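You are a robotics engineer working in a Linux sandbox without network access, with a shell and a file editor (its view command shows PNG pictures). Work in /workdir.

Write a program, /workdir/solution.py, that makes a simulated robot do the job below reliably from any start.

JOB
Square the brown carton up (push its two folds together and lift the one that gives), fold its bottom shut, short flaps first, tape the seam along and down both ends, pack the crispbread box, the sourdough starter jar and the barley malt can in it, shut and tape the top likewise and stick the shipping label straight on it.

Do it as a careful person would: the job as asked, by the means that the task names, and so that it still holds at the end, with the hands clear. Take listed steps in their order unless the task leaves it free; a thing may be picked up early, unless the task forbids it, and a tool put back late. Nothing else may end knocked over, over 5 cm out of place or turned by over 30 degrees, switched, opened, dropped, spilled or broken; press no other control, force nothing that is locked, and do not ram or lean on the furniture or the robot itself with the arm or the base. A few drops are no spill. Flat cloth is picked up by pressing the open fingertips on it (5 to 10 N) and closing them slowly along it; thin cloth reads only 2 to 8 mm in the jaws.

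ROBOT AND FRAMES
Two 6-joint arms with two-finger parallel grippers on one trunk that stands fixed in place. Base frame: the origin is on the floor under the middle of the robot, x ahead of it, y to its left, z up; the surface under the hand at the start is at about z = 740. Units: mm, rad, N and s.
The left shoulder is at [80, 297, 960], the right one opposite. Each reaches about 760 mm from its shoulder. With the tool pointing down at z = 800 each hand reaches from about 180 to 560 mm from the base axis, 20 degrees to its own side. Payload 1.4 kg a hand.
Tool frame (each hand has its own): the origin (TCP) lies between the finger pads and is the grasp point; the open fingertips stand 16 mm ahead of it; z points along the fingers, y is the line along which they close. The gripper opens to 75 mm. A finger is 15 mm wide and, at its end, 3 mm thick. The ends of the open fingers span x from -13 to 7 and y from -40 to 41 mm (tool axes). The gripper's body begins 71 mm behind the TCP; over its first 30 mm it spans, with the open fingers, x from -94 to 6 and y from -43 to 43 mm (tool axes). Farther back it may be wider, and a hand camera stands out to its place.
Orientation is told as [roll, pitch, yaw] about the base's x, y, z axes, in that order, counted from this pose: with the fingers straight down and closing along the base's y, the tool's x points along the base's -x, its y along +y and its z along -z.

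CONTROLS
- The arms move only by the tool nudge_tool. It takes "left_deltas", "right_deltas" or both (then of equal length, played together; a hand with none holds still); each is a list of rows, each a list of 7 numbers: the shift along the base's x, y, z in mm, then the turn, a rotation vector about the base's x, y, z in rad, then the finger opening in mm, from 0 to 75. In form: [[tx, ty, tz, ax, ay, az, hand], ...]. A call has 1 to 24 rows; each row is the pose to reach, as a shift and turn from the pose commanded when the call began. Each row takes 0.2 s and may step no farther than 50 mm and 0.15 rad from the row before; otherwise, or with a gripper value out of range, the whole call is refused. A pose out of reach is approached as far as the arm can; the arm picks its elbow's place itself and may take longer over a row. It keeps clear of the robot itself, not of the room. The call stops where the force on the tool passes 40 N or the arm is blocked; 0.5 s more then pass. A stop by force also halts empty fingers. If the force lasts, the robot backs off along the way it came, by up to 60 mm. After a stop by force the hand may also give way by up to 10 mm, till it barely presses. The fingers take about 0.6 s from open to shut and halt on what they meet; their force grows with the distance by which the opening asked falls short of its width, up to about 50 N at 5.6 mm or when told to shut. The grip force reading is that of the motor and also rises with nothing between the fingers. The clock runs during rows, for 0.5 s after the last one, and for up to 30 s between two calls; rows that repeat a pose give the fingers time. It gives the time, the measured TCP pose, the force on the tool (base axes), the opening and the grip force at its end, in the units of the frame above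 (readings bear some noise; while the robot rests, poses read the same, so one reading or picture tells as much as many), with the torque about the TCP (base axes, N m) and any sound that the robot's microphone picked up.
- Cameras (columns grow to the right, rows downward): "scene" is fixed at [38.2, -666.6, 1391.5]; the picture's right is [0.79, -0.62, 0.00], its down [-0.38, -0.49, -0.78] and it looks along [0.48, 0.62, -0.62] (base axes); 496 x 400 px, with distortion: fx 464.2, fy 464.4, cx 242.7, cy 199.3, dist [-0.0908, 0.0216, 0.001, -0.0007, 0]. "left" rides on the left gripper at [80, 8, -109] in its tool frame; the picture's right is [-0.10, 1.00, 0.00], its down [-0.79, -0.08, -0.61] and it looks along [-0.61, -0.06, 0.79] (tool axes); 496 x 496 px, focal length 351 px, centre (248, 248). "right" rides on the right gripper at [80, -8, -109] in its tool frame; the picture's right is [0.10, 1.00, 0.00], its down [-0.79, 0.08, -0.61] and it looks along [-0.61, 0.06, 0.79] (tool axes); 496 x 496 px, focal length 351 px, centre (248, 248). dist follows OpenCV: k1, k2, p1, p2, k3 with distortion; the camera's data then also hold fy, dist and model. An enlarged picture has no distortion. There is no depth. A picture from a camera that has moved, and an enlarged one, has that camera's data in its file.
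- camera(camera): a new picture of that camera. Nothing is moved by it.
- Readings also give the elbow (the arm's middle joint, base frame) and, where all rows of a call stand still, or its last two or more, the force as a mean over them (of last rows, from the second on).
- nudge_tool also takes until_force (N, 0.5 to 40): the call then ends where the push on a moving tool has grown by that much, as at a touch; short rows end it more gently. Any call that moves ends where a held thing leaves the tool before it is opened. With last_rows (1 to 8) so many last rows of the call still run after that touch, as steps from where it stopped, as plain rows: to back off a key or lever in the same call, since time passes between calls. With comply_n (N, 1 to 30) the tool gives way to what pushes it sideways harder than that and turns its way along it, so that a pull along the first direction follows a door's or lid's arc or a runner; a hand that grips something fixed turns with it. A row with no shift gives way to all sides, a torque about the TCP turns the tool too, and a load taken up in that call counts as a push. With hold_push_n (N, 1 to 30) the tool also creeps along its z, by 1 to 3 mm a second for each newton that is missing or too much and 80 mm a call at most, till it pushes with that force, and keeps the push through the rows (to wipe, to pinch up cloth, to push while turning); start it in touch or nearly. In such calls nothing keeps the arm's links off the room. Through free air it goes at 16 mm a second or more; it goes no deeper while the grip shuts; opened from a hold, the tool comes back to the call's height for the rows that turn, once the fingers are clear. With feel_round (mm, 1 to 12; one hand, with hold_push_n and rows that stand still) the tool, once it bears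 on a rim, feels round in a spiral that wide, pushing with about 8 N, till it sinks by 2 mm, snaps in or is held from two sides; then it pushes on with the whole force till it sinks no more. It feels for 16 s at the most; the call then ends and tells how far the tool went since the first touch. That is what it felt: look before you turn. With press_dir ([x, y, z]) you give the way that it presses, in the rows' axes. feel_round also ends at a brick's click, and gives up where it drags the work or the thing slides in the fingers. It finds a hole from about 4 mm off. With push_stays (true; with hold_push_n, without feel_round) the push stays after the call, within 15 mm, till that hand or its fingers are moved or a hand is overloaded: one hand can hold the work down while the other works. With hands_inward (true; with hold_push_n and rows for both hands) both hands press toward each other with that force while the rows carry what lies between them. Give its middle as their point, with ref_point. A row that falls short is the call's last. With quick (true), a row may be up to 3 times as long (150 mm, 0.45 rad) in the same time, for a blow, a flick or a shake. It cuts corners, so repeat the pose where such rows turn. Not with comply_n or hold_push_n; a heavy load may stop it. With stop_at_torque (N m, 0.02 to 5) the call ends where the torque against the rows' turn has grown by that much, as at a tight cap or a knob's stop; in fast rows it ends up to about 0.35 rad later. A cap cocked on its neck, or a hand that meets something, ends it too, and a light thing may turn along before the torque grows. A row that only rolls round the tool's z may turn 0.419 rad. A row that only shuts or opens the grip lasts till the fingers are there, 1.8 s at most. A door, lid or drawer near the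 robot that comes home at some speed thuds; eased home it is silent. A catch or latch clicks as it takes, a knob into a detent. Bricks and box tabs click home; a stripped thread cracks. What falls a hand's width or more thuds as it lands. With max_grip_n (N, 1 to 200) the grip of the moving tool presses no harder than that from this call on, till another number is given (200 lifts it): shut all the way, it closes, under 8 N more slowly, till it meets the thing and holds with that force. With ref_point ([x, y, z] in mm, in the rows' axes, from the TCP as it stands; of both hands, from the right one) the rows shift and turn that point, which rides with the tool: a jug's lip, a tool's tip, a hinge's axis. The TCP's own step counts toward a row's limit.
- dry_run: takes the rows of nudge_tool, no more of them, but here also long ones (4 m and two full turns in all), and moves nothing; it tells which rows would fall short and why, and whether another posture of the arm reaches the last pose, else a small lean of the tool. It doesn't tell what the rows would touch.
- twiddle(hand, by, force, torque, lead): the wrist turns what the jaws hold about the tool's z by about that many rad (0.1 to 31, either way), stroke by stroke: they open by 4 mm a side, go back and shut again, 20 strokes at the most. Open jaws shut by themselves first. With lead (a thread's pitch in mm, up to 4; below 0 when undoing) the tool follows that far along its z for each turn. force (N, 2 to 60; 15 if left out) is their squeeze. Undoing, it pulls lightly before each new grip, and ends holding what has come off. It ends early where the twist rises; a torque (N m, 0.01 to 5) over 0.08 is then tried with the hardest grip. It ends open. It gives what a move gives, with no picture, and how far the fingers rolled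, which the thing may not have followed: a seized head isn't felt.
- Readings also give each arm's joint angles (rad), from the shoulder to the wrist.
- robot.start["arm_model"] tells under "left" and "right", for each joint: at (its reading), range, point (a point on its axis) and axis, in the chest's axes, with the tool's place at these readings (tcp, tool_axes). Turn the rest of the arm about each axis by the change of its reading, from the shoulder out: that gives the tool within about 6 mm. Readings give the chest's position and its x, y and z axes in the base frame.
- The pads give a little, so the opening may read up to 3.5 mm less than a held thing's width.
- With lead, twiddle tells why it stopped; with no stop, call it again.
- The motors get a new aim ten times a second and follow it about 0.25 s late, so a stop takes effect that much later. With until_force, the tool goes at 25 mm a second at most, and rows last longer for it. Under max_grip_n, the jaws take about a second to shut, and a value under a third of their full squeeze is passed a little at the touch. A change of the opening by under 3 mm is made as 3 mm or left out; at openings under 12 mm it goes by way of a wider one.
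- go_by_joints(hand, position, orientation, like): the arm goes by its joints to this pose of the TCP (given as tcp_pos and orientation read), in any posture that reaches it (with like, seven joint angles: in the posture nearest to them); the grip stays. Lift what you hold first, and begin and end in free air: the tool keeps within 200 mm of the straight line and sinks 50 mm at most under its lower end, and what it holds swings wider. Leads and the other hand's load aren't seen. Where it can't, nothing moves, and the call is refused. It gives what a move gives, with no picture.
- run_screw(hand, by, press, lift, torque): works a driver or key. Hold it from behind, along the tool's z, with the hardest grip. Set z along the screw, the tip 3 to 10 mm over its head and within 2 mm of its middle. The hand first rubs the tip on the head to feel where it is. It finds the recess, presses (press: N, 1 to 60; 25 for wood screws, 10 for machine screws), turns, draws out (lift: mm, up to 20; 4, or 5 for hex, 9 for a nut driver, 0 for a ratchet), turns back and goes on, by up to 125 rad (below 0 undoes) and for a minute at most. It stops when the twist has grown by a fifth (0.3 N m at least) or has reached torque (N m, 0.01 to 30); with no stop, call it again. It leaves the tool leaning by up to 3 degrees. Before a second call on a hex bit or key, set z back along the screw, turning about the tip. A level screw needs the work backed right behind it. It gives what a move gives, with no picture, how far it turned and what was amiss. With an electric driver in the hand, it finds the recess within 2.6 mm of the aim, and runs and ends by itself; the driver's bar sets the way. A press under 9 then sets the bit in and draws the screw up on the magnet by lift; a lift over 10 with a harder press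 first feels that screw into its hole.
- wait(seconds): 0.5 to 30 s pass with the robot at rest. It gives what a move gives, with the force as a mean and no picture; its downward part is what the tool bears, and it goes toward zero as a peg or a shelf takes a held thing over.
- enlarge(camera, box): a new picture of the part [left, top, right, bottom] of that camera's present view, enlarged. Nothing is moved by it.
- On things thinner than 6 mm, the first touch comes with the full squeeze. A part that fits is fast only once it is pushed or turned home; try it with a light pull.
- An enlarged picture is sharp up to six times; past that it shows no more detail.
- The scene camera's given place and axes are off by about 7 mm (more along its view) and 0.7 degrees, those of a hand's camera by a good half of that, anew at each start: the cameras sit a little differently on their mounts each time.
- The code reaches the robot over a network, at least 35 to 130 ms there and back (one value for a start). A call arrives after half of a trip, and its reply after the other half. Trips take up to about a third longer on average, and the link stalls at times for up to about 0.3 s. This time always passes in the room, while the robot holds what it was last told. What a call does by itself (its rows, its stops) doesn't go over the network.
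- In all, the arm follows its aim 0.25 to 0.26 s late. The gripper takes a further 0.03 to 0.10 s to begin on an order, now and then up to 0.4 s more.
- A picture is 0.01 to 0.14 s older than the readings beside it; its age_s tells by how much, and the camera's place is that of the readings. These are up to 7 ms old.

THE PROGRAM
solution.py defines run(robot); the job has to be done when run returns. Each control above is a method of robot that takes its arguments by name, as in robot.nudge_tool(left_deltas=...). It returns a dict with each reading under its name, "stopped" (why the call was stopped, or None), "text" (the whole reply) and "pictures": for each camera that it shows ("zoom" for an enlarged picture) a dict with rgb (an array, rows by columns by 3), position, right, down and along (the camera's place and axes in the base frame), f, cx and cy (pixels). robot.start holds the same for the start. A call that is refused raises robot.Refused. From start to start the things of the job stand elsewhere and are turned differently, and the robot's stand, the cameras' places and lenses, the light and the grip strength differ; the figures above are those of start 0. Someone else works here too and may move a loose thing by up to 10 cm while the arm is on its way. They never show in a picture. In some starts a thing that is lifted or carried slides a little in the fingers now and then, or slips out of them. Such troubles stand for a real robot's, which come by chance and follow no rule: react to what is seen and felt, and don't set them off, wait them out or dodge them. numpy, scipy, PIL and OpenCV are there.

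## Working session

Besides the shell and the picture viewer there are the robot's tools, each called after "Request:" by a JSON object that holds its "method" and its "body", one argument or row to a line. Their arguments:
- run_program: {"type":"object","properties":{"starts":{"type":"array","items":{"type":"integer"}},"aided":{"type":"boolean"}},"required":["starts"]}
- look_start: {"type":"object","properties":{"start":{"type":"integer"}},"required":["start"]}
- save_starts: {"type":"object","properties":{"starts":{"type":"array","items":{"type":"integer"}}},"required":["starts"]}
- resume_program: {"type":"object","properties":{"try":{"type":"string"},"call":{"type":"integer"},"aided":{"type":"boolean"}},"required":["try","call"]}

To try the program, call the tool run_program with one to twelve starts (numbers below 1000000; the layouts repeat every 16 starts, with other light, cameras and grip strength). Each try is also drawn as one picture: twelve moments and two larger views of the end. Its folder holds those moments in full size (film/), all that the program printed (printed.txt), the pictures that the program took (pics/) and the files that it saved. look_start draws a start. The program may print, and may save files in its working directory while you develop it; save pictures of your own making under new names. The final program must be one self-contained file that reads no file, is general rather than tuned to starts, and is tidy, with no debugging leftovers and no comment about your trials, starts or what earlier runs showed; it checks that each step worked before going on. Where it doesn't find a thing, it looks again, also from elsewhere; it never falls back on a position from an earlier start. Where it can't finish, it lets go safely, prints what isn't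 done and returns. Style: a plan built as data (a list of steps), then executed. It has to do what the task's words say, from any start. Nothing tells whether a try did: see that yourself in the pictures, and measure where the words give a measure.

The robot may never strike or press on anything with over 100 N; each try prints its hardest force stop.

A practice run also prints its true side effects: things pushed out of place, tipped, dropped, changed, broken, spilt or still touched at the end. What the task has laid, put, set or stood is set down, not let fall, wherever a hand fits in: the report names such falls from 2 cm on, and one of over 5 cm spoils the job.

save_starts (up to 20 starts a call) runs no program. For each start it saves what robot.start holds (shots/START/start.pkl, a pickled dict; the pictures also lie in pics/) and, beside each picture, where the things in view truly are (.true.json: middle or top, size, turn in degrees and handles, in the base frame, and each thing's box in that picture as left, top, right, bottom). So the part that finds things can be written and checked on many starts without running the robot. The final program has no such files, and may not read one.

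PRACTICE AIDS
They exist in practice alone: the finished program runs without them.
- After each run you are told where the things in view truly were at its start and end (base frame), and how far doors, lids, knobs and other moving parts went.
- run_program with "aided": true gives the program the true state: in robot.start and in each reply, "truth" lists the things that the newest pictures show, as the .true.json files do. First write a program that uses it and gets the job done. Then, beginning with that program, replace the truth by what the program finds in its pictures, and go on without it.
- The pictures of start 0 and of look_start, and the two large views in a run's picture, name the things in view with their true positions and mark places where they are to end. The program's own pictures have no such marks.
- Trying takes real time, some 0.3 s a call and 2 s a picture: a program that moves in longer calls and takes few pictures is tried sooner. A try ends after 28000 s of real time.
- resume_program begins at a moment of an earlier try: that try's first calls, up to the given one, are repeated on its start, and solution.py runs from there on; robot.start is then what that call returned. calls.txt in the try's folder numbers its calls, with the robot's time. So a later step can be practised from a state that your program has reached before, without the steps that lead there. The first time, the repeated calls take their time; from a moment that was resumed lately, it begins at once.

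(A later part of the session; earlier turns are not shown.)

View /workdir/tmp/a.png

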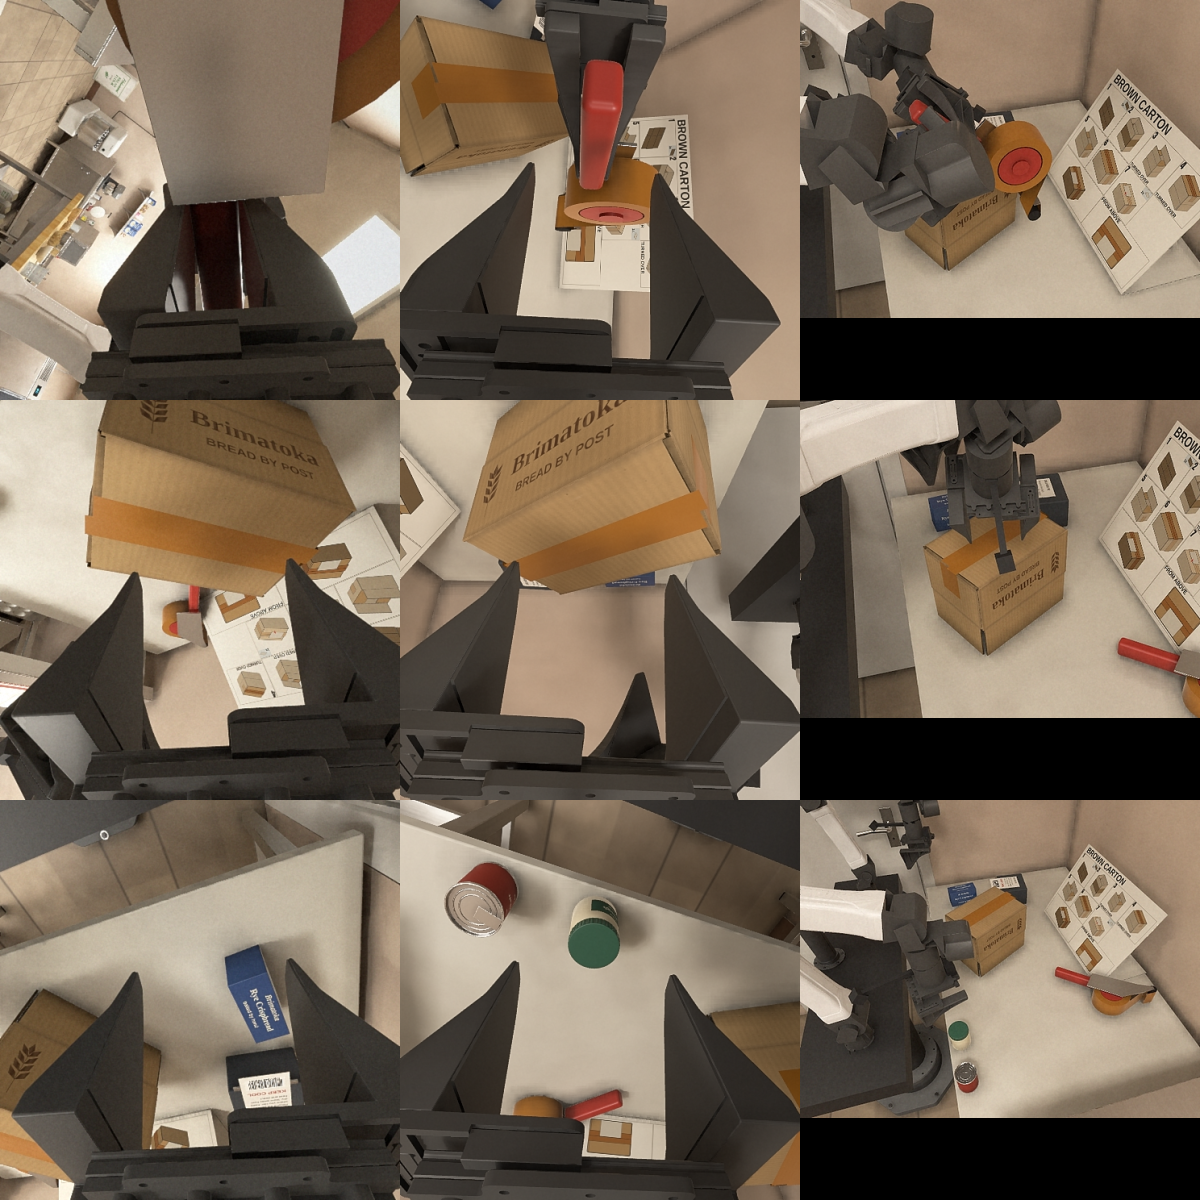

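```bash
cd /workdir && cat src/20_arms.py
```

```text
# ---------------------------------------------------------------- moving the arms

STIFFNESS = vec(80, 80, 80, 10, 10, 10)
FRICTION = vec(6.5, 11, 17.5, 21.5, 19.5, 15.5) / 1000
LOAD_FRICTION = vec(0, 1.7, 0, 0, 0, 0) / 1000
SAG = vec(0, 0.55, 0.45, 0, 0, 0) / 1000
FLEX = vec(0, 0.8, 0.6, 5, 9, 9) / 1000
PLAY = vec(3, 0.8, 0.6, 2.1, 3, 2.5) / 1000
MOST_LEAD = 0.52
FULL_GRIP = 200
NO_FORCE = np.zeros(3)
# Unknown errors. For each arm: six joint zeros, its foot's shift and turn, its camera's shift and turn.
ERROR_SLOT = {'left': slice(0, 18), 'right': slice(18, 36), 'scene': slice(36, 42)}
ERROR_SIZE = np.r_[2 * [0.015, 0.015, 0.015, 0.05, 0.035, 0.04, 2, 2, 2, 0.004, 0.004, 0.001,
                        3, 3, 3, 0.006, 0.006, 0.006], 5, 5, 5, 0.008, 0.008, 0.008]


def first_errors():
    """The errors to start from and their covariance; the joint zeros cancel at the middle of the work space."""
    errors, mixing = np.zeros(len(ERROR_SIZE)), np.eye(len(ERROR_SIZE))
    for hand in HANDS:
        at = ERROR_SLOT[hand].start
        errors[at + 8], errors[at + 10] = -3.0, -0.015
        middle = joints_for(hand, Pose((375, 250 * SIDE[hand], 900), DOWN))[0]
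        mixing[at + 6:at + 9, at:at + 6] = -jacobian(hand, middle)[:3]
    return errors, mixing @ np.diag(ERROR_SIZE ** 2) @ mixing.T


def displaced(pose, error):
    return Pose(pose.p + error[:3], from_rotvec(error[3:]) @ pose.R)


def footing(hand, errors):
    """How the whole arm is displaced."""
    return displaced(Pose(FOOT[hand]), errors[ERROR_SLOT[hand]][6:12]) * Pose(-FOOT[hand])


def true_tool(hand, q, errors):
    return footing(hand, errors) * tool_at(hand, q + errors[ERROR_SLOT[hand]][:6])


class Trouble(Exception):
    """A step has not worked."""


class Way:
    """A pose that a hand passes, with its finger gap there and the force that it gives at the tool point `at`."""

    def __init__(self, pose, gap=None, force=NO_FORCE, at=TIP, pace=35.0, rest=0):
        self.pose, self.gap, self.force, self.at, self.pace, self.rest = pose, gap, force, at, pace, rest

    def toward(self, other, share, gap):
        weights = vec((1 - share) * norm(self.force), share * norm(other.force)) + 1e-9
        return Way(self.pose.toward(other.pose, share), gap, self.force + share * (other.force - self.force),
                   weights @ [self.at, other.at] / weights.sum())


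class Load:
    """What a hand carries: its weight, its middle of mass and balls that cover it, in tool axes."""

    def __init__(self, weight=0.0, middle=NO_FORCE, balls=()):
        self.weight, self.middle, self.balls = weight, middle, np.reshape(balls, (-1, 4))


class Arms:
    """Moves both hands to true poses, allowing for the joints' errors, friction and give."""

    def __init__(self, robot):
        self.robot = robot
        self.reply = robot.start
        self.errors, self.doubt = first_errors()
        self.load = {hand: Load() for hand in HANDS}
        self.gap = {hand: float(np.clip(self.reply[hand + '_finger_gap'], 0, 75)) for hand in HANDS}
        self.sent, self.goal, self.drag, self.trim = {}, {}, {}, {}
        self.most_grip = dict.fromkeys(HANDS, FULL_GRIP)
        self.adrift = set()
        self.heard = ''
        for hand in HANDS:
            self.take_stock(hand)

    def take_stock(self, hand):
        """The hand is commanded to where it is."""
        self.sent[hand] = self.reading(hand)
        self.drag[hand], self.trim[hand] = np.zeros(6), np.zeros(6)
        self.goal[hand] = Way(self.sent[hand])
        self.goal[hand] = Way(self.pose(hand), None, -self.load[hand].weight * Z, self.load[hand].middle)

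    def call(self, control, **arguments):
        reply = getattr(self.robot, control)(**arguments)
        if 'left_tcp_pos' in reply:
            self.reply = reply
        if control not in ('camera', 'enlarge'):
            self.heard += ' '.join(re.findall(r'heard: (.*)', reply['text'])) + ' '
        return reply

    def reading(self, hand):
        angles = Rotation.from_euler('xyz', self.reply[hand + '_orientation'])
        return Pose(self.reply[hand + '_tcp_pos'], angles.as_matrix() @ DOWN)

    def opening(self, hand):
        return self.reply[hand + '_finger_gap']

    def force(self, hand):
        return np.array(self.reply[hand + '_wrist_force'], float)

    def effort(self, hand, q, way):
        """Joint torques for the load and the push; a push is kept below what would count as a blocked arm."""
        load, push = self.load[hand], joint_torques(hand, q, way.force, way.at)
        if norm(way.force) > 15:
            push /= max(1.0, norm(jacobian(hand, q)[3:] @ (push / STIFFNESS)) / MOST_LEAD)
        return joint_torques(hand, q, load.weight * Z, load.middle) + push

    def give(self, hand, way):
        """How far the command has to lie beyond the pose for the load and the push."""
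        q = joints_for(hand, way.pose)[0]
        return jacobian(hand, q)[:3] @ (self.effort(hand, q, way) / STIFFNESS)

    def bent_joints(self, hand):
        """The joint angles as read, with the links' bend but without the zeros' errors."""
        q = joints_for(hand, self.reading(hand))[0]
        return q - FLEX * (own_weight(hand, q) + self.effort(hand, q, self.goal[hand])) - PLAY * self.drag[hand]

    def pose(self, hand):
        return true_tool(hand, self.bent_joints(hand), self.errors)

    def joints(self, hand, pose):
        return joints_for(hand, footing(hand, self.errors).inv() * pose)

    def room(self, hand, pose):
        return self.joints(hand, pose)[1]

    def tip(self, hand):
        return self.pose(hand)(TIP)

    def aim(self, hand):
        return self.goal[hand].pose

    def miss(self, hand):
        return norm(self.tip(hand) - self.aim(hand)(TIP))

    def on_tool(self, hand, gap=None):
        gap = max(self.gap[hand], self.opening(hand)) if gap is None else gap
        return np.vstack([hand_balls(hand, gap), self.load[hand].balls])

    def command_for(self, hand, q, way, drag):
        effort, weight = self.effort(hand, q, way), own_weight(hand, q)
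        q = (q - self.errors[ERROR_SLOT[hand]][:6] + self.trim[hand] + FLEX * (weight + effort) + SAG * weight
             + effort / STIFFNESS + drag * (FRICTION + LOAD_FRICTION * np.abs(weight + effort) + PLAY))
        return np.clip(q, JOINT_RANGE[:, 0] + 0.01, JOINT_RANGE[:, 1] - 0.01)

    def spread(self, stages):
        """Cuts stages (each a dict of hand: Way) into short steps."""
        last, gaps, steps = dict(self.goal), dict(self.gap), []
        for stage in stages:
            count = 1
            for hand, way in stage.items():
                shift, angle = last[hand].pose.gap_to(way.pose)
                push = norm(self.give(hand, way) - self.give(hand, Way(way.pose, None, last[hand].force, last[hand].at)))
                count = max(count, math.ceil(max(shift / way.pace, angle / min(0.13, 0.04 + way.pace / 400), push / 22) - 0.01))
                gaps[hand] = gaps[hand] if way.gap is None else way.gap
            for i in range(count + max(way.rest for way in stage.values())):
                share = min(1.0, (i + 1) / count)
                steps.append({hand: last[hand].toward(way, share, gaps[hand]) for hand, way in stage.items()})
            last.update(stage)
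        return steps

    def first_of(self, steps):
        """As many steps as one call takes: a push that grows much within a call would count as a blocked arm."""
        before = {hand: self.give(hand, self.goal[hand]) for hand in HANDS}
        for count, step in enumerate(steps[1:24], 1):
            if any(norm(self.give(hand, way) - before[hand]) > 36 for hand, way in step.items()):
                return steps[:count]
        return steps[:24]

    def rows_for(self, steps):
        """For each row and each hand that it moves: the pose to command, the Way and the joints' drag."""
        sent, drag, rows = dict(self.sent), dict(self.drag), []
        joints = {hand: self.joints(hand, self.aim(hand))[0] for hand in HANDS}
        for number, step in enumerate(steps):
            wanted, count = {}, 1
            for hand, way in step.items():
                q, room = self.joints(hand, way.pose)
                if room < -0.2:
                    raise Trouble(f'the {hand} hand cannot reach {way.pose.p.round()}')
                drag[hand] = np.clip(drag[hand] + (q - joints[hand]) / 0.002, -1, 1)
                joints[hand] = q
                wanted[hand] = tool_at(hand, self.command_for(hand, q, way, drag[hand]))
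                shift, angle = sent[hand].gap_to(wanted[hand])
                count = max(count, math.ceil(max(shift / 49, angle / 0.147)))
            rows += [(number, {hand: (sent[hand].toward(wanted[hand], (i + 1) / count), step[hand], drag[hand])
                               for hand in step}) for i in range(count)]
            sent.update(wanted)
        return rows

    def deltas(self, hand, rows):
        """The hand's rows for the robot, and its state after each of them."""
        sent, way = self.sent[hand], self.goal[hand]
        states = [(sent, Way(way.pose, self.gap[hand], way.force, way.at), self.drag[hand])]
        for _, row in rows:
            states.append(row.get(hand, states[-1]))
        return [[*map(float, pose.p - sent.p), *map(float, rotvec(pose.R @ sent.R.T)), float(way.gap)]
                for pose, way, _ in states[1:]], states

    def run(self, *stages, **options):
        """Takes the hands through the stages."""
        steps, shortfalls = self.spread(stages), 0
        while steps:
            rows = self.rows_for(self.first_of(steps))
            while len(rows) > 24:
                rows = [row for row in rows if row[0] < rows[24][0]] or rows[:24]
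            moves = {hand: self.deltas(hand, rows) for hand in HANDS if any(hand in row for _, row in rows)}
            reply = self.call('nudge_tool', **{hand + '_deltas': move[0] for hand, move in moves.items()}, **options)
            short = {hand: (int(row), float(by)) for hand, row, by in
                     re.findall(r'(\w+) hand out of reach.*?row (\d+).*?short by ([\d.]+)', reply['text'])}
            last = [int(row) for row in re.findall(r'row (\d+)', reply['stopped'] or '')]
            last = min(last + [row for row, _ in short.values()] + [len(rows)])
            for hand, (_, states) in moves.items():
                self.sent[hand], self.goal[hand], self.drag[hand] = states[last]
                self.gap[hand] = self.goal[hand].gap
                if hand in short:
                    step = states[last - 1][0].gap_to(self.sent[hand])[0]
                    self.sent[hand] = self.sent[hand].toward(states[last - 1][0], short[hand][1] / max(step, short[hand][1], 1))
                    self.adrift.add(hand)
            steps = steps[rows[last - 1][0] + 1:]
            if reply['stopped']:
                steps = self.after_stop(reply['stopped'], shortfalls, steps)
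            shortfalls += bool(short or reply['stopped'])
            if shortfalls > 6:
                raise Trouble('the arms cannot go that way')

    def after_stop(self, reason, shortfalls, steps):
        """A stop leaves both hands commanded to where they are. Gives the steps that take them back to their goals and on.

        Card that leaves the fingers is no trouble, nor is an arm that lags once. A push that makes it lag is eased.
        """
        goals = dict(self.goal)
        for hand in HANDS:
            self.take_stock(hand)
        self.adrift.update(HANDS)
        loaded = any(self.load[hand].weight and f'{hand} hand' in reason for hand in HANDS)
        pushing = [hand for hand in HANDS if norm(goals[hand].force) > 10 and f'{hand} hand' in reason and 'blocked' in reason]
        if not ('left the tool' in reason and not loaded or 'blocked' in reason and shortfalls < (4 if pushing else 1)):
            raise Trouble(reason.split(';')[0])
        goals, *steps = [{hand: Way(way.pose, way.gap, way.force * (0.9 if hand in pushing else 1), way.at, way.pace, way.rest)
                          for hand, way in step.items()} for step in [goals] + steps]
        return self.spread([goals]) + steps

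    def grip(self, hands, gap, width=0.0, force=FULL_GRIP):
        """Sets the fingers, and waits till they are there, have met something that wide or stand still."""
        limit = {'max_grip_n': force} if any(self.most_grip[hand] != force for hand in hands) else {}
        self.most_grip.update(dict.fromkeys(hands, force))
        for _ in range(5):
            before = {hand: self.opening(hand) for hand in hands}
            self.run({hand: Way(way.pose, gap, way.force, way.at, rest=2) for hand, way in self.goal.items() if hand in hands}, **limit)
            if all(abs(self.opening(hand) - gap) < width + 2 or abs(self.opening(hand) - before[hand]) < 0.5 for hand in hands):
                break

    def ease_off(self):
        """Ends all pushes, and draws the hands a little away from where they work."""
        for hand in sorted(HANDS, key=lambda hand: self.load[hand].weight):
            pose, along = self.pose(hand), self.pose(hand).R[:, 2]
            self.run({hand: Way(pose, pace=15, rest=1)})
            if self.load[hand].balls.size:
                shifts = [100 * Z, 50 * Z]
            else:
                shifts = [35 * Z - 60 * along, -60 * along, 40 * Z, -25 * along]
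                if self.opening(hand) > self.gap[hand] + 1.5:
                    self.grip([hand], min(75.0, self.opening(hand) + 35))
            reachable = [pose.shifted(shift) for shift in shifts if self.room(hand, pose.shifted(shift)) > 0.03]
            self.run(*[{hand: Way(away, pace=12)} for away in reachable[:1]])

    def settle(self, *hands):
        """In free air: takes out the error that the joints' friction has left."""
        for _ in range(2):
            hands = [hand for hand in hands if self.miss(hand) > 2]
            for hand in hands:
                miss = self.joints(hand, self.aim(hand))[0] - self.joints(hand, self.pose(hand))[0]
                miss = np.where(np.abs(miss) > 0.0025, miss, 0).clip(-0.02, 0.02)
                self.trim[hand] = self.trim[hand] + np.where(miss * self.drag[hand] < 0, miss / 2, miss)
                self.drag[hand] = np.where(miss, np.sign(miss), self.drag[hand])
            if hands:
                self.run({hand: Way(self.aim(hand), rest=1) for hand in hands})

    def regain(self):
        """In free air: makes sure again of the commanded pose after rows that fell short."""
        for hand in sorted(self.adrift):
            self.take_stock(hand)
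            pose = self.sent[hand]
            try:
                self.call('go_by_joints', hand=hand, position=list(map(float, pose.p)),
                          orientation=list(map(float, Rotation.from_matrix(pose.R @ DOWN).as_euler('xyz'))),
                          like=list(map(float, self.reply[hand + '_joint angles'])))
            except self.robot.Refused:
                continue
            self.adrift.discard(hand)


# ---------------------------------------------------------------- free ways through the room

BODY = [(Pose((45, 0, 780)), vec(115, 425, 88)), (Pose((30, 0, 880)), vec(70, 400, 25))] \
    + [(Pose(FOOT[hand]), vec(62, 62, 60)) for hand in HANDS]
HOME = {hand: Pose((235, 325 * SIDE[hand], 965), down(-12 * SIDE[hand], 3)) for hand in HANDS}


def block(pose, low, high):
    """A box as its middle's pose and its half sizes."""
    return pose * Pose((vec(*low) + high) / 2), (vec(*high) - low) / 2


def off_block(middles, radii, pose, half):
    out = np.abs(pose.inv()(middles)) - half
    return (np.linalg.norm(np.maximum(out, 0), axis=-1) + np.minimum(out.max(-1), 0) - radii).min(-1)


def off_balls(middles, radii, others, other_radii):
    apart = np.linalg.norm(middles[..., :, None, :] - others[..., None, :, :], axis=-1)
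    return (apart - radii[:, None] - other_radii).min((-1, -2))


def joint_line(stations):
    """Joint angles in small steps through the stations."""
    line = [stations[0]]
    for start, end in zip(stations, stations[1:]):
        count = max(1, math.ceil(np.max(np.abs(end - start) / vec(0.07, 0.07, 0.07, 0.1, 0.1, 0.12))))
        line += [start + (end - start) * (i + 1) / count for i in range(count)]
    return np.array(line)


class Router:
    """Finds ways for the hands that keep clear of the blocks, the robot's body and each other."""

    MARGIN = 22.0
    ARM_MARGIN = 18.0

    def __init__(self, arms, blocks):
        self.arms, self.blocks = arms, blocks

    def clearance(self, hand, q, other=None, gap=None):
        """Free distance (mm) at joint angles q; `other` are the other arm's."""
        on_tool = self.arms.on_tool(hand, gap)
        middles, radii = arm_balls(hand, q, on_tool)
        n = len(on_tool)
        free = [off_block(middles, radii, *b) for b in self.blocks]
        free += [off_block(middles[..., :n, :], radii[:n], *b) for b in BODY]
        free.append(off_balls(middles[..., :n, :], radii[:n], middles[..., n:n + 7, :], radii[n:n + 7]))
        if other is not None:
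            others = arm_balls(OTHER[hand], other, self.arms.on_tool(OTHER[hand]))
            free.append(off_balls(middles, radii, *others) - self.ARM_MARGIN)
        return np.min(free, 0)

    def between(self, joints):
        """Free distance (mm) between the two arms at these joint angles."""
        return off_balls(*[part for hand, q in joints.items() for part in arm_balls(hand, q, self.arms.on_tool(hand))])

    def shortfall(self, hand, line, other):
        """By how much a line comes nearer to things than the margin, or than its own ends do."""
        free = self.clearance(hand, line, other)
        tips = arm_chain(hand, line)[2]
        wanted = np.full(len(line), self.MARGIN)
        for end in (0, -1):
            wanted = np.minimum(wanted, free[end] - 2 + 0.2 * np.linalg.norm(tips - tips[end], axis=1))
        return float(np.max(wanted - free))

    def line(self, hand, start, end, other=None):
        def raised(q, height):
            pose = tool_at(hand, q)
            for shift in (height * Z, height * Z - 0.3 * height * pose.R[:, 2], -height * pose.R[:, 2]):
                if self.arms.room(hand, pose.shifted(shift)) > 0.03:
                    return joints_for(hand, pose.shifted(shift))[0]
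            return np.clip(q - vec(0, height / 400, 0, 0, 0, 0), *JOINT_RANGE.T)

        firsts = [[]] + [[raised(start, height)] for height in (50, 110, 180)]
        lasts = [[]] + [[raised(end, height)] for height in (50, 110, 180)]
        dice = np.random.default_rng(0)
        middles = [[], [joints_for(hand, HOME[hand])[0]]]
        middles += [[np.clip((start + end) / 2 - vec(0, 0.2, 0, 0, 0, 0) + dice.normal(0, 0.35, 6),
                             JOINT_RANGE[:, 0] + 0.1, JOINT_RANGE[:, 1] - 0.1)] for _ in range(25)]
        lines = sorted((joint_line([start] + a + b + c + [end]) for a in firsts for b in middles for c in lasts),
                       key=len)
        best = None
        for line in lines:
            short = self.shortfall(hand, line, other)
            if best is None or short < best[0]:
                best = short, line
            if short <= 0:
                break
        return best

    def stages(self, targets, pace):
        """Stages that bring the hands to their target poses: together if that is safe, else in turn."""
        starts = {hand: joints_for(hand, self.arms.aim(hand))[0] for hand in HANDS}
        ends = {hand: joints_for(hand, pose)[0] for hand, pose in targets.items()}
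        for hand, pose in targets.items():
            if self.arms.room(hand, pose) < -0.15:
                raise Trouble(f'the {hand} hand cannot reach {pose.p.round()}')
        plans = []
        if len(targets) == 2:
            lines = {hand: self.line(hand, starts[hand], ends[hand])[1] for hand in HANDS}
            shares = np.linspace(0, 1, max(len(line) for line in lines.values()))
            lines = {hand: np.column_stack([np.interp(shares, np.linspace(0, 1, len(line)), q) for q in line.T])
                     for hand, line in lines.items()}
            plans.append((max(self.shortfall(hand, lines[hand], lines[OTHER[hand]]) for hand in HANDS),
                          [{hand: lines[hand][i] for hand in HANDS} for i in range(1, len(shares))]))
        for order in itertools.permutations(targets):
            if not plans or min(short for short, _ in plans) > 0:
                now, worst, plan = dict(starts), -math.inf, []
                for hand in order:
                    if plan:
                        worst = max(worst, min(self.between(starts), self.between(ends), 40.0) - self.between(now))
                    short, line = self.line(hand, starts[hand], ends[hand], now[OTHER[hand]])
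                    now[hand], worst, plan = ends[hand], max(worst, short), plan + [{hand: q} for q in line[1:]]
                plans.append((worst, plan))
        short, plan = min(plans, key=lambda p: p[0])
        if short > self.MARGIN:
            raise Trouble('there is no free way for the hands')
        return [{hand: Way(tool_at(hand, q), pace=pace) for hand, q in step.items()} for step in plan]
```

```bash
cd /workdir && cat src/70_carton.py
```

```text
# ---------------------------------------------------------------- squaring the carton up

HALF_OPEN = 15.0


def leaning(arms, hand, point, yaw, side, lean=8):
    """Tool axes that lean forward as far as it takes to reach a point with the fingertips."""
    while lean < 45 and arms.room(hand, placed(point, down(yaw, lean, side))) < 0.25:
        lean += 2
    return down(yaw, lean, side)


def lies_ready(carton, site):
    return abs(wrap(carton.pose.yaw + 90)) < 7 and norm((carton.pose.p - site)[:2]) < 18


def flat_shift(arms, carton, site):
    """Stages in which two fingertips take the flat carton by opposite edges toward the site, and its track."""
    askew = wrap(carton.pose.yaw + 90)
    if abs(askew) <= 45:
        across, angle = -185 * X, -askew
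    else:
        across = max((125.6 * Y, -125.6 * Y, 185 * X, -185 * X), key=lambda v: (carton.pose.R @ unit(v))[1])
        slant = wrap(bearing(carton.pose.R @ across) - 90)
        angle = float(np.clip(math.copysign(36, askew) - askew, -54 - slant, 54 - slant))
    toward_robot = np.cross(Z, unit(across)) * np.clip(carton.pose.p[0] - 440, 0, 38)
    there = Pose(level(site, carton.pose.p[2]), carton.pose.R)
    poses = [carton.pose, carton.pose.toward(there, 0.5), there] + [there.turned(Z, angle * k / 4) for k in range(1, 5)]

    def stage(pose, out, height, force, pace):
        ways = {}
        for hand, s in SIDE.items():
            inward = -s * pose.R @ unit(across)
            point = level(pose(s * across + toward_robot) - (2.5 + out) * inward, TABLE + 2 + height)
            R = leaning(arms, hand, point, 0.6 * wrap(bearing(pose.R @ across) - 90), -12 * s)
            at_low_fold = s * across[0] < 0 and not height
            ways[hand] = Way(placed(point, R), 0, force * inward - 1.3 * at_low_fold * Z, pace=pace)
        return ways

    return [stage(poses[0], 14, 50, 0, 30), stage(poses[0], 14, 12, 0, 15), stage(poses[0], 12, 0, 0, 5),
            *[stage(pose, 0, 0, 5, 5 if pose is poses[0] else 9) for pose in poses],
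            stage(poses[-1], 10, 2, 0, 5), stage(poses[-1], 16, 60, 0, 15)], [carton.moved(pose) for pose in poses]


def approach(bench, plan, name='carton', leeway=35.0):
    """Brings the hands to the first stage of a plan made for a thing, and makes sure that it is still there."""
    for _ in range(4):
        thing = bench.things[name]
        stages = plan(thing)
        if any(Router(bench.arms, []).clearance(hand, joints_for(hand, way.pose)[0], gap=way.gap) < -8
               for stage in stages for hand, way in stage.items()):
            raise Trouble(f'the {name} is too near the robot')
        bench.go(stages[0])
        cameras = [hand for hand in stages[0] if not bench.arms.load[hand].weight]
        shift, angle = bench.look(thing, cameras).pose.gap_to(thing.pose)
        if shift + 100 * angle > leeway:
            break
        if shift + 100 * angle < 12:
            return plan(bench.things[name])
    raise Trouble(f'the {name} does not stay put')


def lay_ready(bench):
    """Slides the flat carton to the site, with a fold toward each hand."""
    for _ in range(6):
        if bench.inspect().fold > HALF_OPEN or lies_ready(bench.carton, bench.flat_site):
            return
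        stages = approach(bench, lambda carton: flat_shift(bench.arms, carton, bench.flat_site)[0])
        bench.arms.run(*stages[:2])
        bench.arms.settle(*HANDS)
        bench.arms.run(*stages[2:])
        bench.put(flat_shift(bench.arms, bench.carton, bench.flat_site)[1][-1])
    raise Trouble('the flat carton does not come round')


HOOK_GAP = 40.0
LOWER_TIP, UPPER_TIP = TIP - HOOK_GAP / 2 * Y, TIP + HOOK_GAP / 2 * Y


def squaring(carton, height=9.5):
    """Stages: the left fingertips stop one fold, the right ones push the other at that height, lift it and bend it over."""
    along, middle = heading(carton.pose.yaw), level(carton.sheared(0).pose.p, TABLE)
    axes = {'left': down(carton.pose.yaw + 90, 8, -30), 'right': down(carton.pose.yaw + 90, 8, 30)}

    def stop(out, above, force=0.0, pace=5):
        push = force * along - (1.5 * Z if force else 0)
        return Way(placed(middle - (186 + out) * along + above * Z, axes['left']), 0, push, pace=pace)

    def prise(out, above, force=0.0, pace=4, rest=0):
        point = middle + (185 + out) * along + (height + above) * Z
        return Way(placed(point, axes['right'], LOWER_TIP), HOOK_GAP, -force * along, LOWER_TIP, pace, rest)

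    def bend(fold, push=0.0, seat=0.0, above=0.0, pace=6, rest=0):
        wall = cos(fold) * along + sin(fold) * Z
        point = middle + 38 * along + WIDE * wall + (CARD + 2 + above) * Z
        return Way(placed(point, axes['right'], LOWER_TIP), HOOK_GAP, -push * along - seat * wall, LOWER_TIP, pace, rest)

    stages = [{'left': stop(10, 50), 'right': prise(16, 40)}, {'left': stop(8, 14, pace=15), 'right': prise(14, 10, pace=15)},
              {'left': stop(7, 7), 'right': prise(10, 0, rest=1)}, {'left': stop(2, 2), 'right': prise(3, 0)},
              {'left': stop(0, 2, 6), 'right': prise(0, 0, 6, rest=2)},
              {'left': stop(0, 2, 22), 'right': prise(0, 0, 22, rest=1)},
              {'left': stop(0, 2, 22), 'right': prise(-4, 25, 22, 3)},
              {'left': stop(0, 2, 18), 'right': prise(-11, 48, 18, 4, rest=1)}]
    if carton.fold > HALF_OPEN:
        stages = [{'left': stop(10, 50), 'right': bend(carton.fold, above=45)},
                  {'left': stop(7, 7), 'right': bend(carton.fold, above=10)}, {'left': stop(2, 2), 'right': bend(carton.fold)}]
    stages += [{'left': stop(0, 2, push + seat * cos(fold)), 'right': bend(fold, push, seat)} for fold, push, seat in
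               ((35, 6, 7), (48, 5, 6), (60, 4.5, 6), (75, 4, 6), (90, 4, 6), (102, 4, 7)) if fold > carton.fold]
    stages += [{'left': stop(25, 20, pace=10)}, {'left': stop(70, 90, pace=30)}, {'left': stop(90, 170, pace=30)}]
    stages += [{'right': bend(fold, 5.5, 7, rest=3 * (fold > 145))} for fold in (114, 126, 137, 147)]
    stages += [{'right': bend(fold, 0.5, 3, pace=5)} for fold in (136, 125, 113, 102, 92)]
    stages += [{'right': bend(91, above=above, pace=pace)} for above, pace in ((10, 4), (50, 20))]
    return stages


def prise_open(bench):
    """Pushes the folds together till the right one comes up, and gives the stages that follow."""
    arms, height = bench.arms, 9.5

    def span():
        return norm(arms.tip('left') - arms.pose('right')(LOWER_TIP))

    for _ in range(5):
        stages = approach(bench, lambda carton: squaring(carton, height))
        arms.run(*stages[1:3])
        arms.settle('right')
        arms.run(*stages[3:5])
        if span() < 362:
            height -= 2
        else:
            arms.run(stages[5])
            pushed = span()
            arms.run(*stages[6:8])
            if span() < pushed - 2:
                return stages[8:]
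            height += 1.5
        arms.run(*stages[4:2:-1], stages[1])
    raise Trouble('the carton does not open')


def is_square(carton):
    return abs(carton.fold - 90) < 15


def square_up(bench):
    if bench.carton.standing:
        return
    if not is_square(bench.carton):
        bench.arms.run(*(approach(bench, squaring)[1:] if bench.carton.fold > HALF_OPEN else prise_open(bench)))
        bench.inspect(bench.carton.sheared(88).doubting(fold=15))
    if not is_square(bench.carton):
        raise Trouble('the carton is not square')


# ---------------------------------------------------------------- turning it over and round

SEAM = 32.0
# A lying carton has no folded flaps to brace it: a harder squeeze (N) would shear it.
GENTLE = 5.0


def squeezing(half, point, line, lean, squeeze=0.0, weight=0.0, out=0.0, pace=12, rest=0, roll=0):
    """The stage that has closed fingertips on two walls, `half` to either side of a point on the bearing `line`.

    Rolled fingertips touch with one corner each, so that the carton swings freely between them.
    """
    local, reach = TIP + roll / 2 * X, (half + out) * heading(line)
    return {hand: Way(placed(point + s * reach, down(line - 90, lean, -35 * s) @ turn(Z, -roll * s), local),
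                      0, -s * squeeze * heading(line) - weight * Z, local, pace, rest) for hand, s in SIDE.items()}


def leftward(direction):
    """The bearing of a line, taken toward the robot's left."""
    return 90 + wrap(bearing(direction) - 90, 180)


def hold_on(carton):
    """The bearing of the line on which two fingertips take the carton, and half its width there."""
    axis, width = (X, LONG) if abs(carton.pose.R[2, 2]) > 0.7 else (Z, WIDE)
    return leftward(carton.pose.R @ axis), width / 2 + CARD


def tumbling(carton, goal):
    """Stages that tip the carton over away from the robot till it stands, and the carton after each quarter turn.

    Closed fingertips press two walls near the end that is to come up, and the carton swings between them.
    """
    squeeze = 8.5 if carton.standing else GENTLE
    (across, half), quarters = hold_on(carton), 1 + carton.standing
    stage, depth = functools.partial(squeezing, half), (LONG + WIDE) / 2 + 2 * CARD - half
    turned = [carton.posed(Pose(goal, carton.pose.turned(heading(across), 90 * k).turned(Z, 90 - across).R))
              for k in range(quarters, 0, -1)]
    offset = math.copysign(45 if carton.standing else 36, turned[0].pose.R[2, 1]) * Y
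    start, end = carton.pose(offset), turned[0].pose(offset)
    high = TABLE + math.hypot(depth, end[2] - TABLE) + 22
    hold = dict(roll=0 if carton.standing else 14)
    stages = [stage(start + 15 * Z, across, 42, out=32, **hold), stage(start, across, 42, out=12, **hold),
              stage(start, across, 42, squeeze, pace=4, rest=2, **hold)]
    if carton.standing:
        stages += [stage(level(start, high), across, 42, squeeze, pace=8), stage(level(end, high), 90, 42, squeeze, pace=8),
                   stage(level(end, high), 90, 6, squeeze)]
    else:
        stages += [stage(start + 50 * Z, across, 30, squeeze, pace=8, **hold),
                   stage(level(start, high), across, 8, squeeze, pace=8, rest=4, roll=14)]
    stage = functools.partial(stage, line=90, lean=6, roll=14)
    return stages + [stage(level(end, high), squeeze=squeeze, pace=6, rest=8), stage(end + 6 * Z, squeeze=squeeze, pace=5),
                     stage(end, squeeze=squeeze, weight=1.5, pace=3, rest=1), stage(end, out=8, pace=4),
                     stage(end + 5 * Z, out=35)], turned


def tumble(bench, end_up):
    """Tips the carton over in the air and sets it down with that end up."""
    def is_over():
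        return bench.carton.standing and bench.carton.upper_end == end_up

    if not is_over():
        bring_round(bench)
        goal = level(vec(max(455.0, bench.edge + (110 if hold_on(bench.carton)[1] > 100 else 135)), 0), TABLE)
        stages = approach(bench, lambda carton: tumbling(carton, goal)[0])
        landed, *bench.landings = *tumbling(bench.carton, goal)[1], bench.carton
        bench.arms.run(*stages[1:])
        bench.inspect(landed.doubting(fold=5))
    if not is_over():
        raise Trouble('the carton has not gone over')
    bench.landings = []


def sliding(carton, goal, lean):
    """Stages in which closed fingertips take the carton by two walls and slide it to the goal pose."""
    def stage(pose, squeeze=0.0, out=0.0, above=0.0, pace=9):
        line, half = hold_on(carton.moved(pose))
        return squeezing(half, pose.p + (15 * carton.standing + above) * Z, line, lean, squeeze, 0, out, pace)

    press = 6 if carton.standing else GENTLE
    return [stage(carton.pose, out=32, above=15), stage(carton.pose, out=12), stage(carton.pose, press, pace=4),
            *[stage(carton.pose.toward(goal, share), press) for share in (0.25, 0.5, 0.75, 1)],
            stage(goal, out=8, pace=4), stage(goal, out=35, above=5)]


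def swivelling(carton, goal, hand, wall, shift, yaw, lean):
    """Stages in which a hand takes a standing long flap by its edge and slides the carton to the goal pose."""
    hinge = carton.hinge(carton.upper_end, wall)
    grip = Pose(hinge((0, shift, FLAP - 12)), down(bearing(hinge.R[:, 1]) + yaw, lean))
    poses = [carton.pose.toward(goal, share) * carton.pose.inv() * grip for share in (0.25, 0.5, 0.75, 1)]
    ways = [Way(backed_off(grip), 50), Way(grip, 50, pace=12, rest=1), Way(grip, 0, rest=5)]
    ways += [Way(pose.shifted(2 * Z), 0, pace=12) for pose in poses]
    return [{hand: way} for way in ways + [Way(poses[-1], 0, rest=1), Way(poses[-1], 50, rest=4), Way(backed_off(poses[-1]), 50)]]


def site_for(bench, seam):
    """The carton's pose at the site; lying, it has an end toward the robot."""
    carton, seam = bench.carton, seam * bench.carton.standing
    R = turn(Z, wrap(seam + 90 - hold_on(carton)[0], 180)) @ carton.pose.R
    return Pose(level(bench.site + 40 * cos(seam) * Y, carton.pose.p[2]), R)


def at_site(bench, seam=SEAM):
    goal, exact = site_for(bench, seam), bench.carton.standing and seam == SEAM
    shift = (bench.carton.pose.p - goal.p) * (1, 1 if bench.carton.standing else 0.25, 0)
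    return norm(shift) < (25 if exact else 35) and bench.carton.pose.gap_to(goal)[1] < (0.11 if exact else 0.22)


def bring_round(bench, seam=SEAM):
    """Brings the carton to the site, with its long walls on the bearing `seam`, unless it is there."""
    for _ in range(4):
        if at_site(bench, seam):
            return
        carton, goal = bench.carton, site_for(bench, seam)
        can_pinch = carton.standing and carton.upper_flaps[LONG_WALLS].max() < 20
        if can_pinch and max(abs(hold_on(carton)[0] - 90), seam) > 50:
            hand, *hold = max(itertools.product(HANDS, LONG_WALLS, (-70, -35, 0, 35, 70), (0, 180), (15, 28, 42)), key=lambda choice: min(
                40.0, bench.ease(swivelling(carton, goal, *choice), ['carton'])) - 0.03 * abs(choice[2]))
            bench.go({OTHER[hand]: HOME[OTHER[hand]]})
            stages = approach(bench, lambda seen: swivelling(seen, goal, hand, *hold))
        else:
            lean = max((30, 20, 42, 10), key=lambda slant: min(25.0, bench.ease(sliding(carton, goal, slant), ['carton'])))
            stages = approach(bench, lambda seen: sliding(seen, goal, lean))
        bench.arms.run(*stages[1:])
        bench.inspect(bench.carton.moved(goal).doubting(fold=5))
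    raise Trouble('the carton does not come round')
```

```bash
cd /workdir && cat dev/chk.py; grep -n "def down\|def placed\|def lying\|def together\|def hand_balls" -A12 src/10_geometry.py | head -90
```

```text
"""offline helpers: fake bench and stage checks"""
exec(open('/workdir/dev/dev.py').read())
class FakeRobot:
    start = pickle.load(open('/workdir/shots/4/start.pkl', 'rb'))
def fake(edge=300):
    b = Bench(FakeRobot()); b.edge = edge; b.ends = (-450, 450); b.site = vec(450, 0, TABLE); return b
def upside(psi, x=450, y=0, flaps=None):
    c = Carton().posed(Pose((x, y, 866), turn(Z, psi) @ np.column_stack([X, -Z, Y])), 90)
    if flaps is not None: c.flaps[BOTTOM] = flaps
    return c
def upright(psi, x=450, y=0, flaps=None):
    c = Carton(); c.flaps[BOTTOM] = 90
    if flaps is not None: c.flaps[TOP] = flaps
    return c.posed(Pose((x, y, 794), turn(Z, psi) @ np.column_stack([X, Z, -Y])), 90)
def parts(b, hand, way, carton=None, other=None):
    q, room = joints_for(hand, way.pose); gap = way.gap if way.gap is not None else b.arms.gap[hand]
    on = b.arms.on_tool(hand, gap); m, r = arm_balls(hand, q, on); n = len(on)
    keep = np.ones(len(r), bool); keep[[0, 1, 6, 7]] = False
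    c = min(off_block(m[keep], r[keep], *k) for k in carton.blocks()) if carton else 99
    room_b = min(off_block(m, r, *k) for k in b.blocks(['carton']))
    body = min(min(off_block(m[:n], r[:n], *k) for k in BODY), off_balls(m[:n], r[:n], m[n:n + 7], r[n:n + 7]))
    arm = 99 if other is None else off_balls(m, r, *arm_balls(OTHER[hand], joints_for(OTHER[hand], other.pose)[0], b.arms.on_tool(OTHER[hand], other.gap or 0)))
    return room, c, room_b, body, arm, q
def check(b, stages, cartons=None):
    last = {}
    for i, s in enumerate(stages):
        last.update(s); c = cartons[i] if isinstance(cartons, list) else cartons; out = []
        for h, w in s.items():
            p = parts(b, h, w, c, last.get(OTHER[h])); out.append('%s %s room %.2f box %.0f env %.0f body %.0f arm %.0f' % (h[0], w.pose(TIP).round().astype(int), *p[:5]))
        print(i, ' | '.join(out))
def scores(b, hand, poses, carton, gap=0, blocks=None):
    """vectorised: room, box, env, body for many poses"""
    qr = [joints_for(hand, p) for p in poses]; q = np.array([a for a, _ in qr]); room = np.array([r for _, r in qr])
    on = b.arms.on_tool(hand, gap); m, r = arm_balls(hand, q, on); n = len(on)
    keep = np.ones(len(r), bool); keep[[0, 6]] = False
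    box = np.min([off_block(m[:, keep], r[keep], *k) for k in carton.blocks()], 0) if carton else 99 + 0 * room
    env = np.min([off_block(m, r, *k) for k in b.blocks(['carton'])], 0)
    body = np.minimum(np.min([off_block(m[:, :n], r[:n], *k) for k in BODY], 0), off_balls(m[:, :n], r[:n], m[:, n:n + 7], r[n:n + 7]))
    return np.column_stack([room, box, env, body])
def best_axes(b, hand, stations, grid, gap=0, local=TIP, top=5, wb=3.0):
    """stations: (point, rotation applied to R0, carton)"""
    Rs = [down(*g) for g in grid]; S = None
    for point, Q, c in stations:
        s = scores(b, hand, [placed(point, Q @ R, local) for R in Rs], c, gap); S = s if S is None else np.minimum(S, s)
    val = np.min([S[:, 0] * 100, S[:, 1] * wb + 10, S[:, 2], S[:, 3] - 10], 0)
    return [(round(val[i]), tuple(grid[i]), S[i].round(2).tolist()) for i in np.argsort(-val)[:top]]
def state(run, k):
    Dev.robot = FakeRobot()
    b, Dev.n, Dev.truth = undump(glob.glob(f'/workdir/runs/{run}*/step{k}.pkl')[0]); refresh(b); return b
def cmd_sep(b, stages):
    """separation of the arms at the commanded poses"""
    last = {}; out = []
    for s in stages:
        last.update(s)
        if len(last) < 2: continue
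        B = []
        for h in HANDS:
            w = last[h]; q = b.arms.command_for(h, b.arms.joints(h, w.pose)[0], w, np.zeros(6)); B += list(arm_balls(h, q, b.arms.on_tool(h, w.gap or 0)))
        out.append(int(off_balls(*B)))
    return out
def still(stage): return {h: Way(w.pose, w.gap) for h, w in stage.items()}
def both_sep(b, stages): return list(map(min, zip(cmd_sep(b, stages), cmd_sep(b, [still(s) for s in stages]))))
import json
from PIL import Image
def views_at(run, k, n=3, back=0):
    """the bench at the start of step k and the last n pictures before it (arms must not have moved since)"""
    b = state(run, k); d = glob.glob(f'/workdir/runs/{run}*')[0]
    calls = [int(l.split()[0]) for l in open(d + '/calls.txt') if l.split()[-1] in ('camera', 'enlarge')]
    fs = [p for p in sorted(glob.glob(d + '/pics/*.png'), key=lambda p: int(os.path.basename(p).split('_')[0])) if not os.path.basename(p).startswith('000')]
    got = [f for c, f in zip(calls[::-1], fs[::-1]) if c <= Dev.n][:n][::-1]; out = []
    for f in got:
        j = json.load(open(f[:-4] + '.json')); j['rgb'] = np.array(Image.open(f).convert('RGB')); cam = f[:-4].split('_')[-1]
        out.append(View(b.arms, 'scene' if cam == 'zoom' else cam, j, b.eyes.whites))
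    Dev.arms = b.arms; Dev.sheets = False
    return b, out
def views_of(run, k, last, n=3, gaps=None):
    """the bench of step k, with the hands where the n pictures up to call `last` were taken"""
    b = state(run, k); d = glob.glob(f'/workdir/runs/{run}*')[0]
    calls = [int(l.split()[0]) for l in open(d + '/calls.txt') if l.split()[-1] in ('camera', 'enlarge')]
    fs = [p for p in sorted(glob.glob(d + '/pics/*.png'), key=lambda p: int(os.path.basename(p).split('_')[0])) if not os.path.basename(p).startswith('000')]
    got = [f for c, f in zip(calls[::-1], fs[::-1]) if c <= last][:n][::-1]; js = []
    for f in got:
        j = json.load(open(f[:-4] + '.json')); j['rgb'] = np.array(Image.open(f).convert('RGB')); cam = f[:-4].split('_')[-1]; js.append((cam, j))
        if cam in HANDS:
            s = SIDE[cam]; l, _, r = np.linalg.svd(np.column_stack([j[k] for k in ('right', 'down', 'along')])); C = Pose(j['position'], l @ r)
            a0 = Arms(FakeRobot()); mount = View(a0, cam, FakeRobot.start['pictures'][cam], {}).told
            T = C * mount.inv(); b.arms.reply = dict(b.arms.reply)
            b.arms.reply[cam + '_tcp_pos'] = T.p; b.arms.reply[cam + '_orientation'] = Rotation.from_matrix(T.R @ DOWN).as_euler('xyz')
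            if gaps: b.arms.reply[cam + '_finger_gap'] = gaps[cam]
    Dev.arms = b.arms; Dev.sheets = False
    return b, [View(b.arms, 'scene' if c == 'zoom' else c, j, b.eyes.whites) for c, j in js]
def survey_views(run):
    d = glob.glob(f'/workdir/runs/{run}*')[0]
    calls = [(int(l.split()[0]), l.split()[-1]) for l in open(d + '/calls.txt') if l[0].isdigit()]
    views, i = [], 0
    while len(views) < 15:
        if calls[i][1] == 'camera':
            n = 3 if len(views) == 2 else 2
            b, v = views_of(run, 1, calls[i + n - 1][0], n, dict(left=75, right=75)); views += v; i += n
        else: i += 1
    return state(run, 1), views
119:def lying(x, y, z, yaw):
120-    return Pose((x, y, z), turn(Z, yaw))
121-
122-
123-def box_corners(low, high):
124-    return (vec(*low) + high) / 2 + CORNERS * (vec(*high) - low) / 2
125-
126-
127-def prism_corners(rim, low, high):
128-    return np.array([(x, y, z) for z in (low, high) for x, y in rim], float)
129-
130-
131-def drum_corners(centre, radius, low, high):
--
212:def down(yaw=0.0, lean=0.0, side=0.0):
213-    """Tool axes: the fingers swing from straight down by `lean` toward the heading `yaw` and by `side` to its left."""
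214-    return turn(Z, yaw) @ turn(Y, -lean) @ turn(X, side) @ DOWN
215-
216-
217-def tool_axes(along, back):
218-    """Tool axes with z along the fingers and x (the camera's side) as near to `back` as can be."""
219-    z = unit(along)
220-    x = unit(back - z * np.dot(back, z))
221-    return np.column_stack([x, np.cross(z, x), z])
222-
223-
224:def placed(point, R, local=TIP):
225-    """The tool pose with axes R that puts a point of the tool, by default the fingertips, at a place."""
226-    return Pose(point - R @ local, R)
227-
228-
229:def hand_balls(hand, gap):
230-    """Balls (x, y, z, radius in tool axes) that cover the fingers, the gripper and its camera."""
231-    s = SIDE[hand]
232-    finger = ((-3, 12, 5, 0), (-8, -5, 10, -1), (-12, -25, 15, -2), (-6, -56, 14, 7), (-42, -52, 18, 2), (-68, -62, 12, 9))
233-    balls = [(x, k * (gap / 2 + out), z, r) for k in (1, -1) for x, z, r, out in finger]
234-    balls += [(x, y, -87, 19) for x in (-77, -44, -11) for y in (-26, 0, 26)]
235-    balls += [(-44, 0, z, 33) for z in (-120, -145, -166)]
236-    return np.array(balls + [(85, 8 * s, -120, 19), (55, 6 * s, -130, 9), (25, 3 * s, -138, 9)], float)
237-
238-
239-def arm_balls(hand, q, on_tool):
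240-    """Middles and radii of balls that cover the arm and what rides on its tool."""
241-    places, axes, tcp, tool = arm_chain(hand, q)
```

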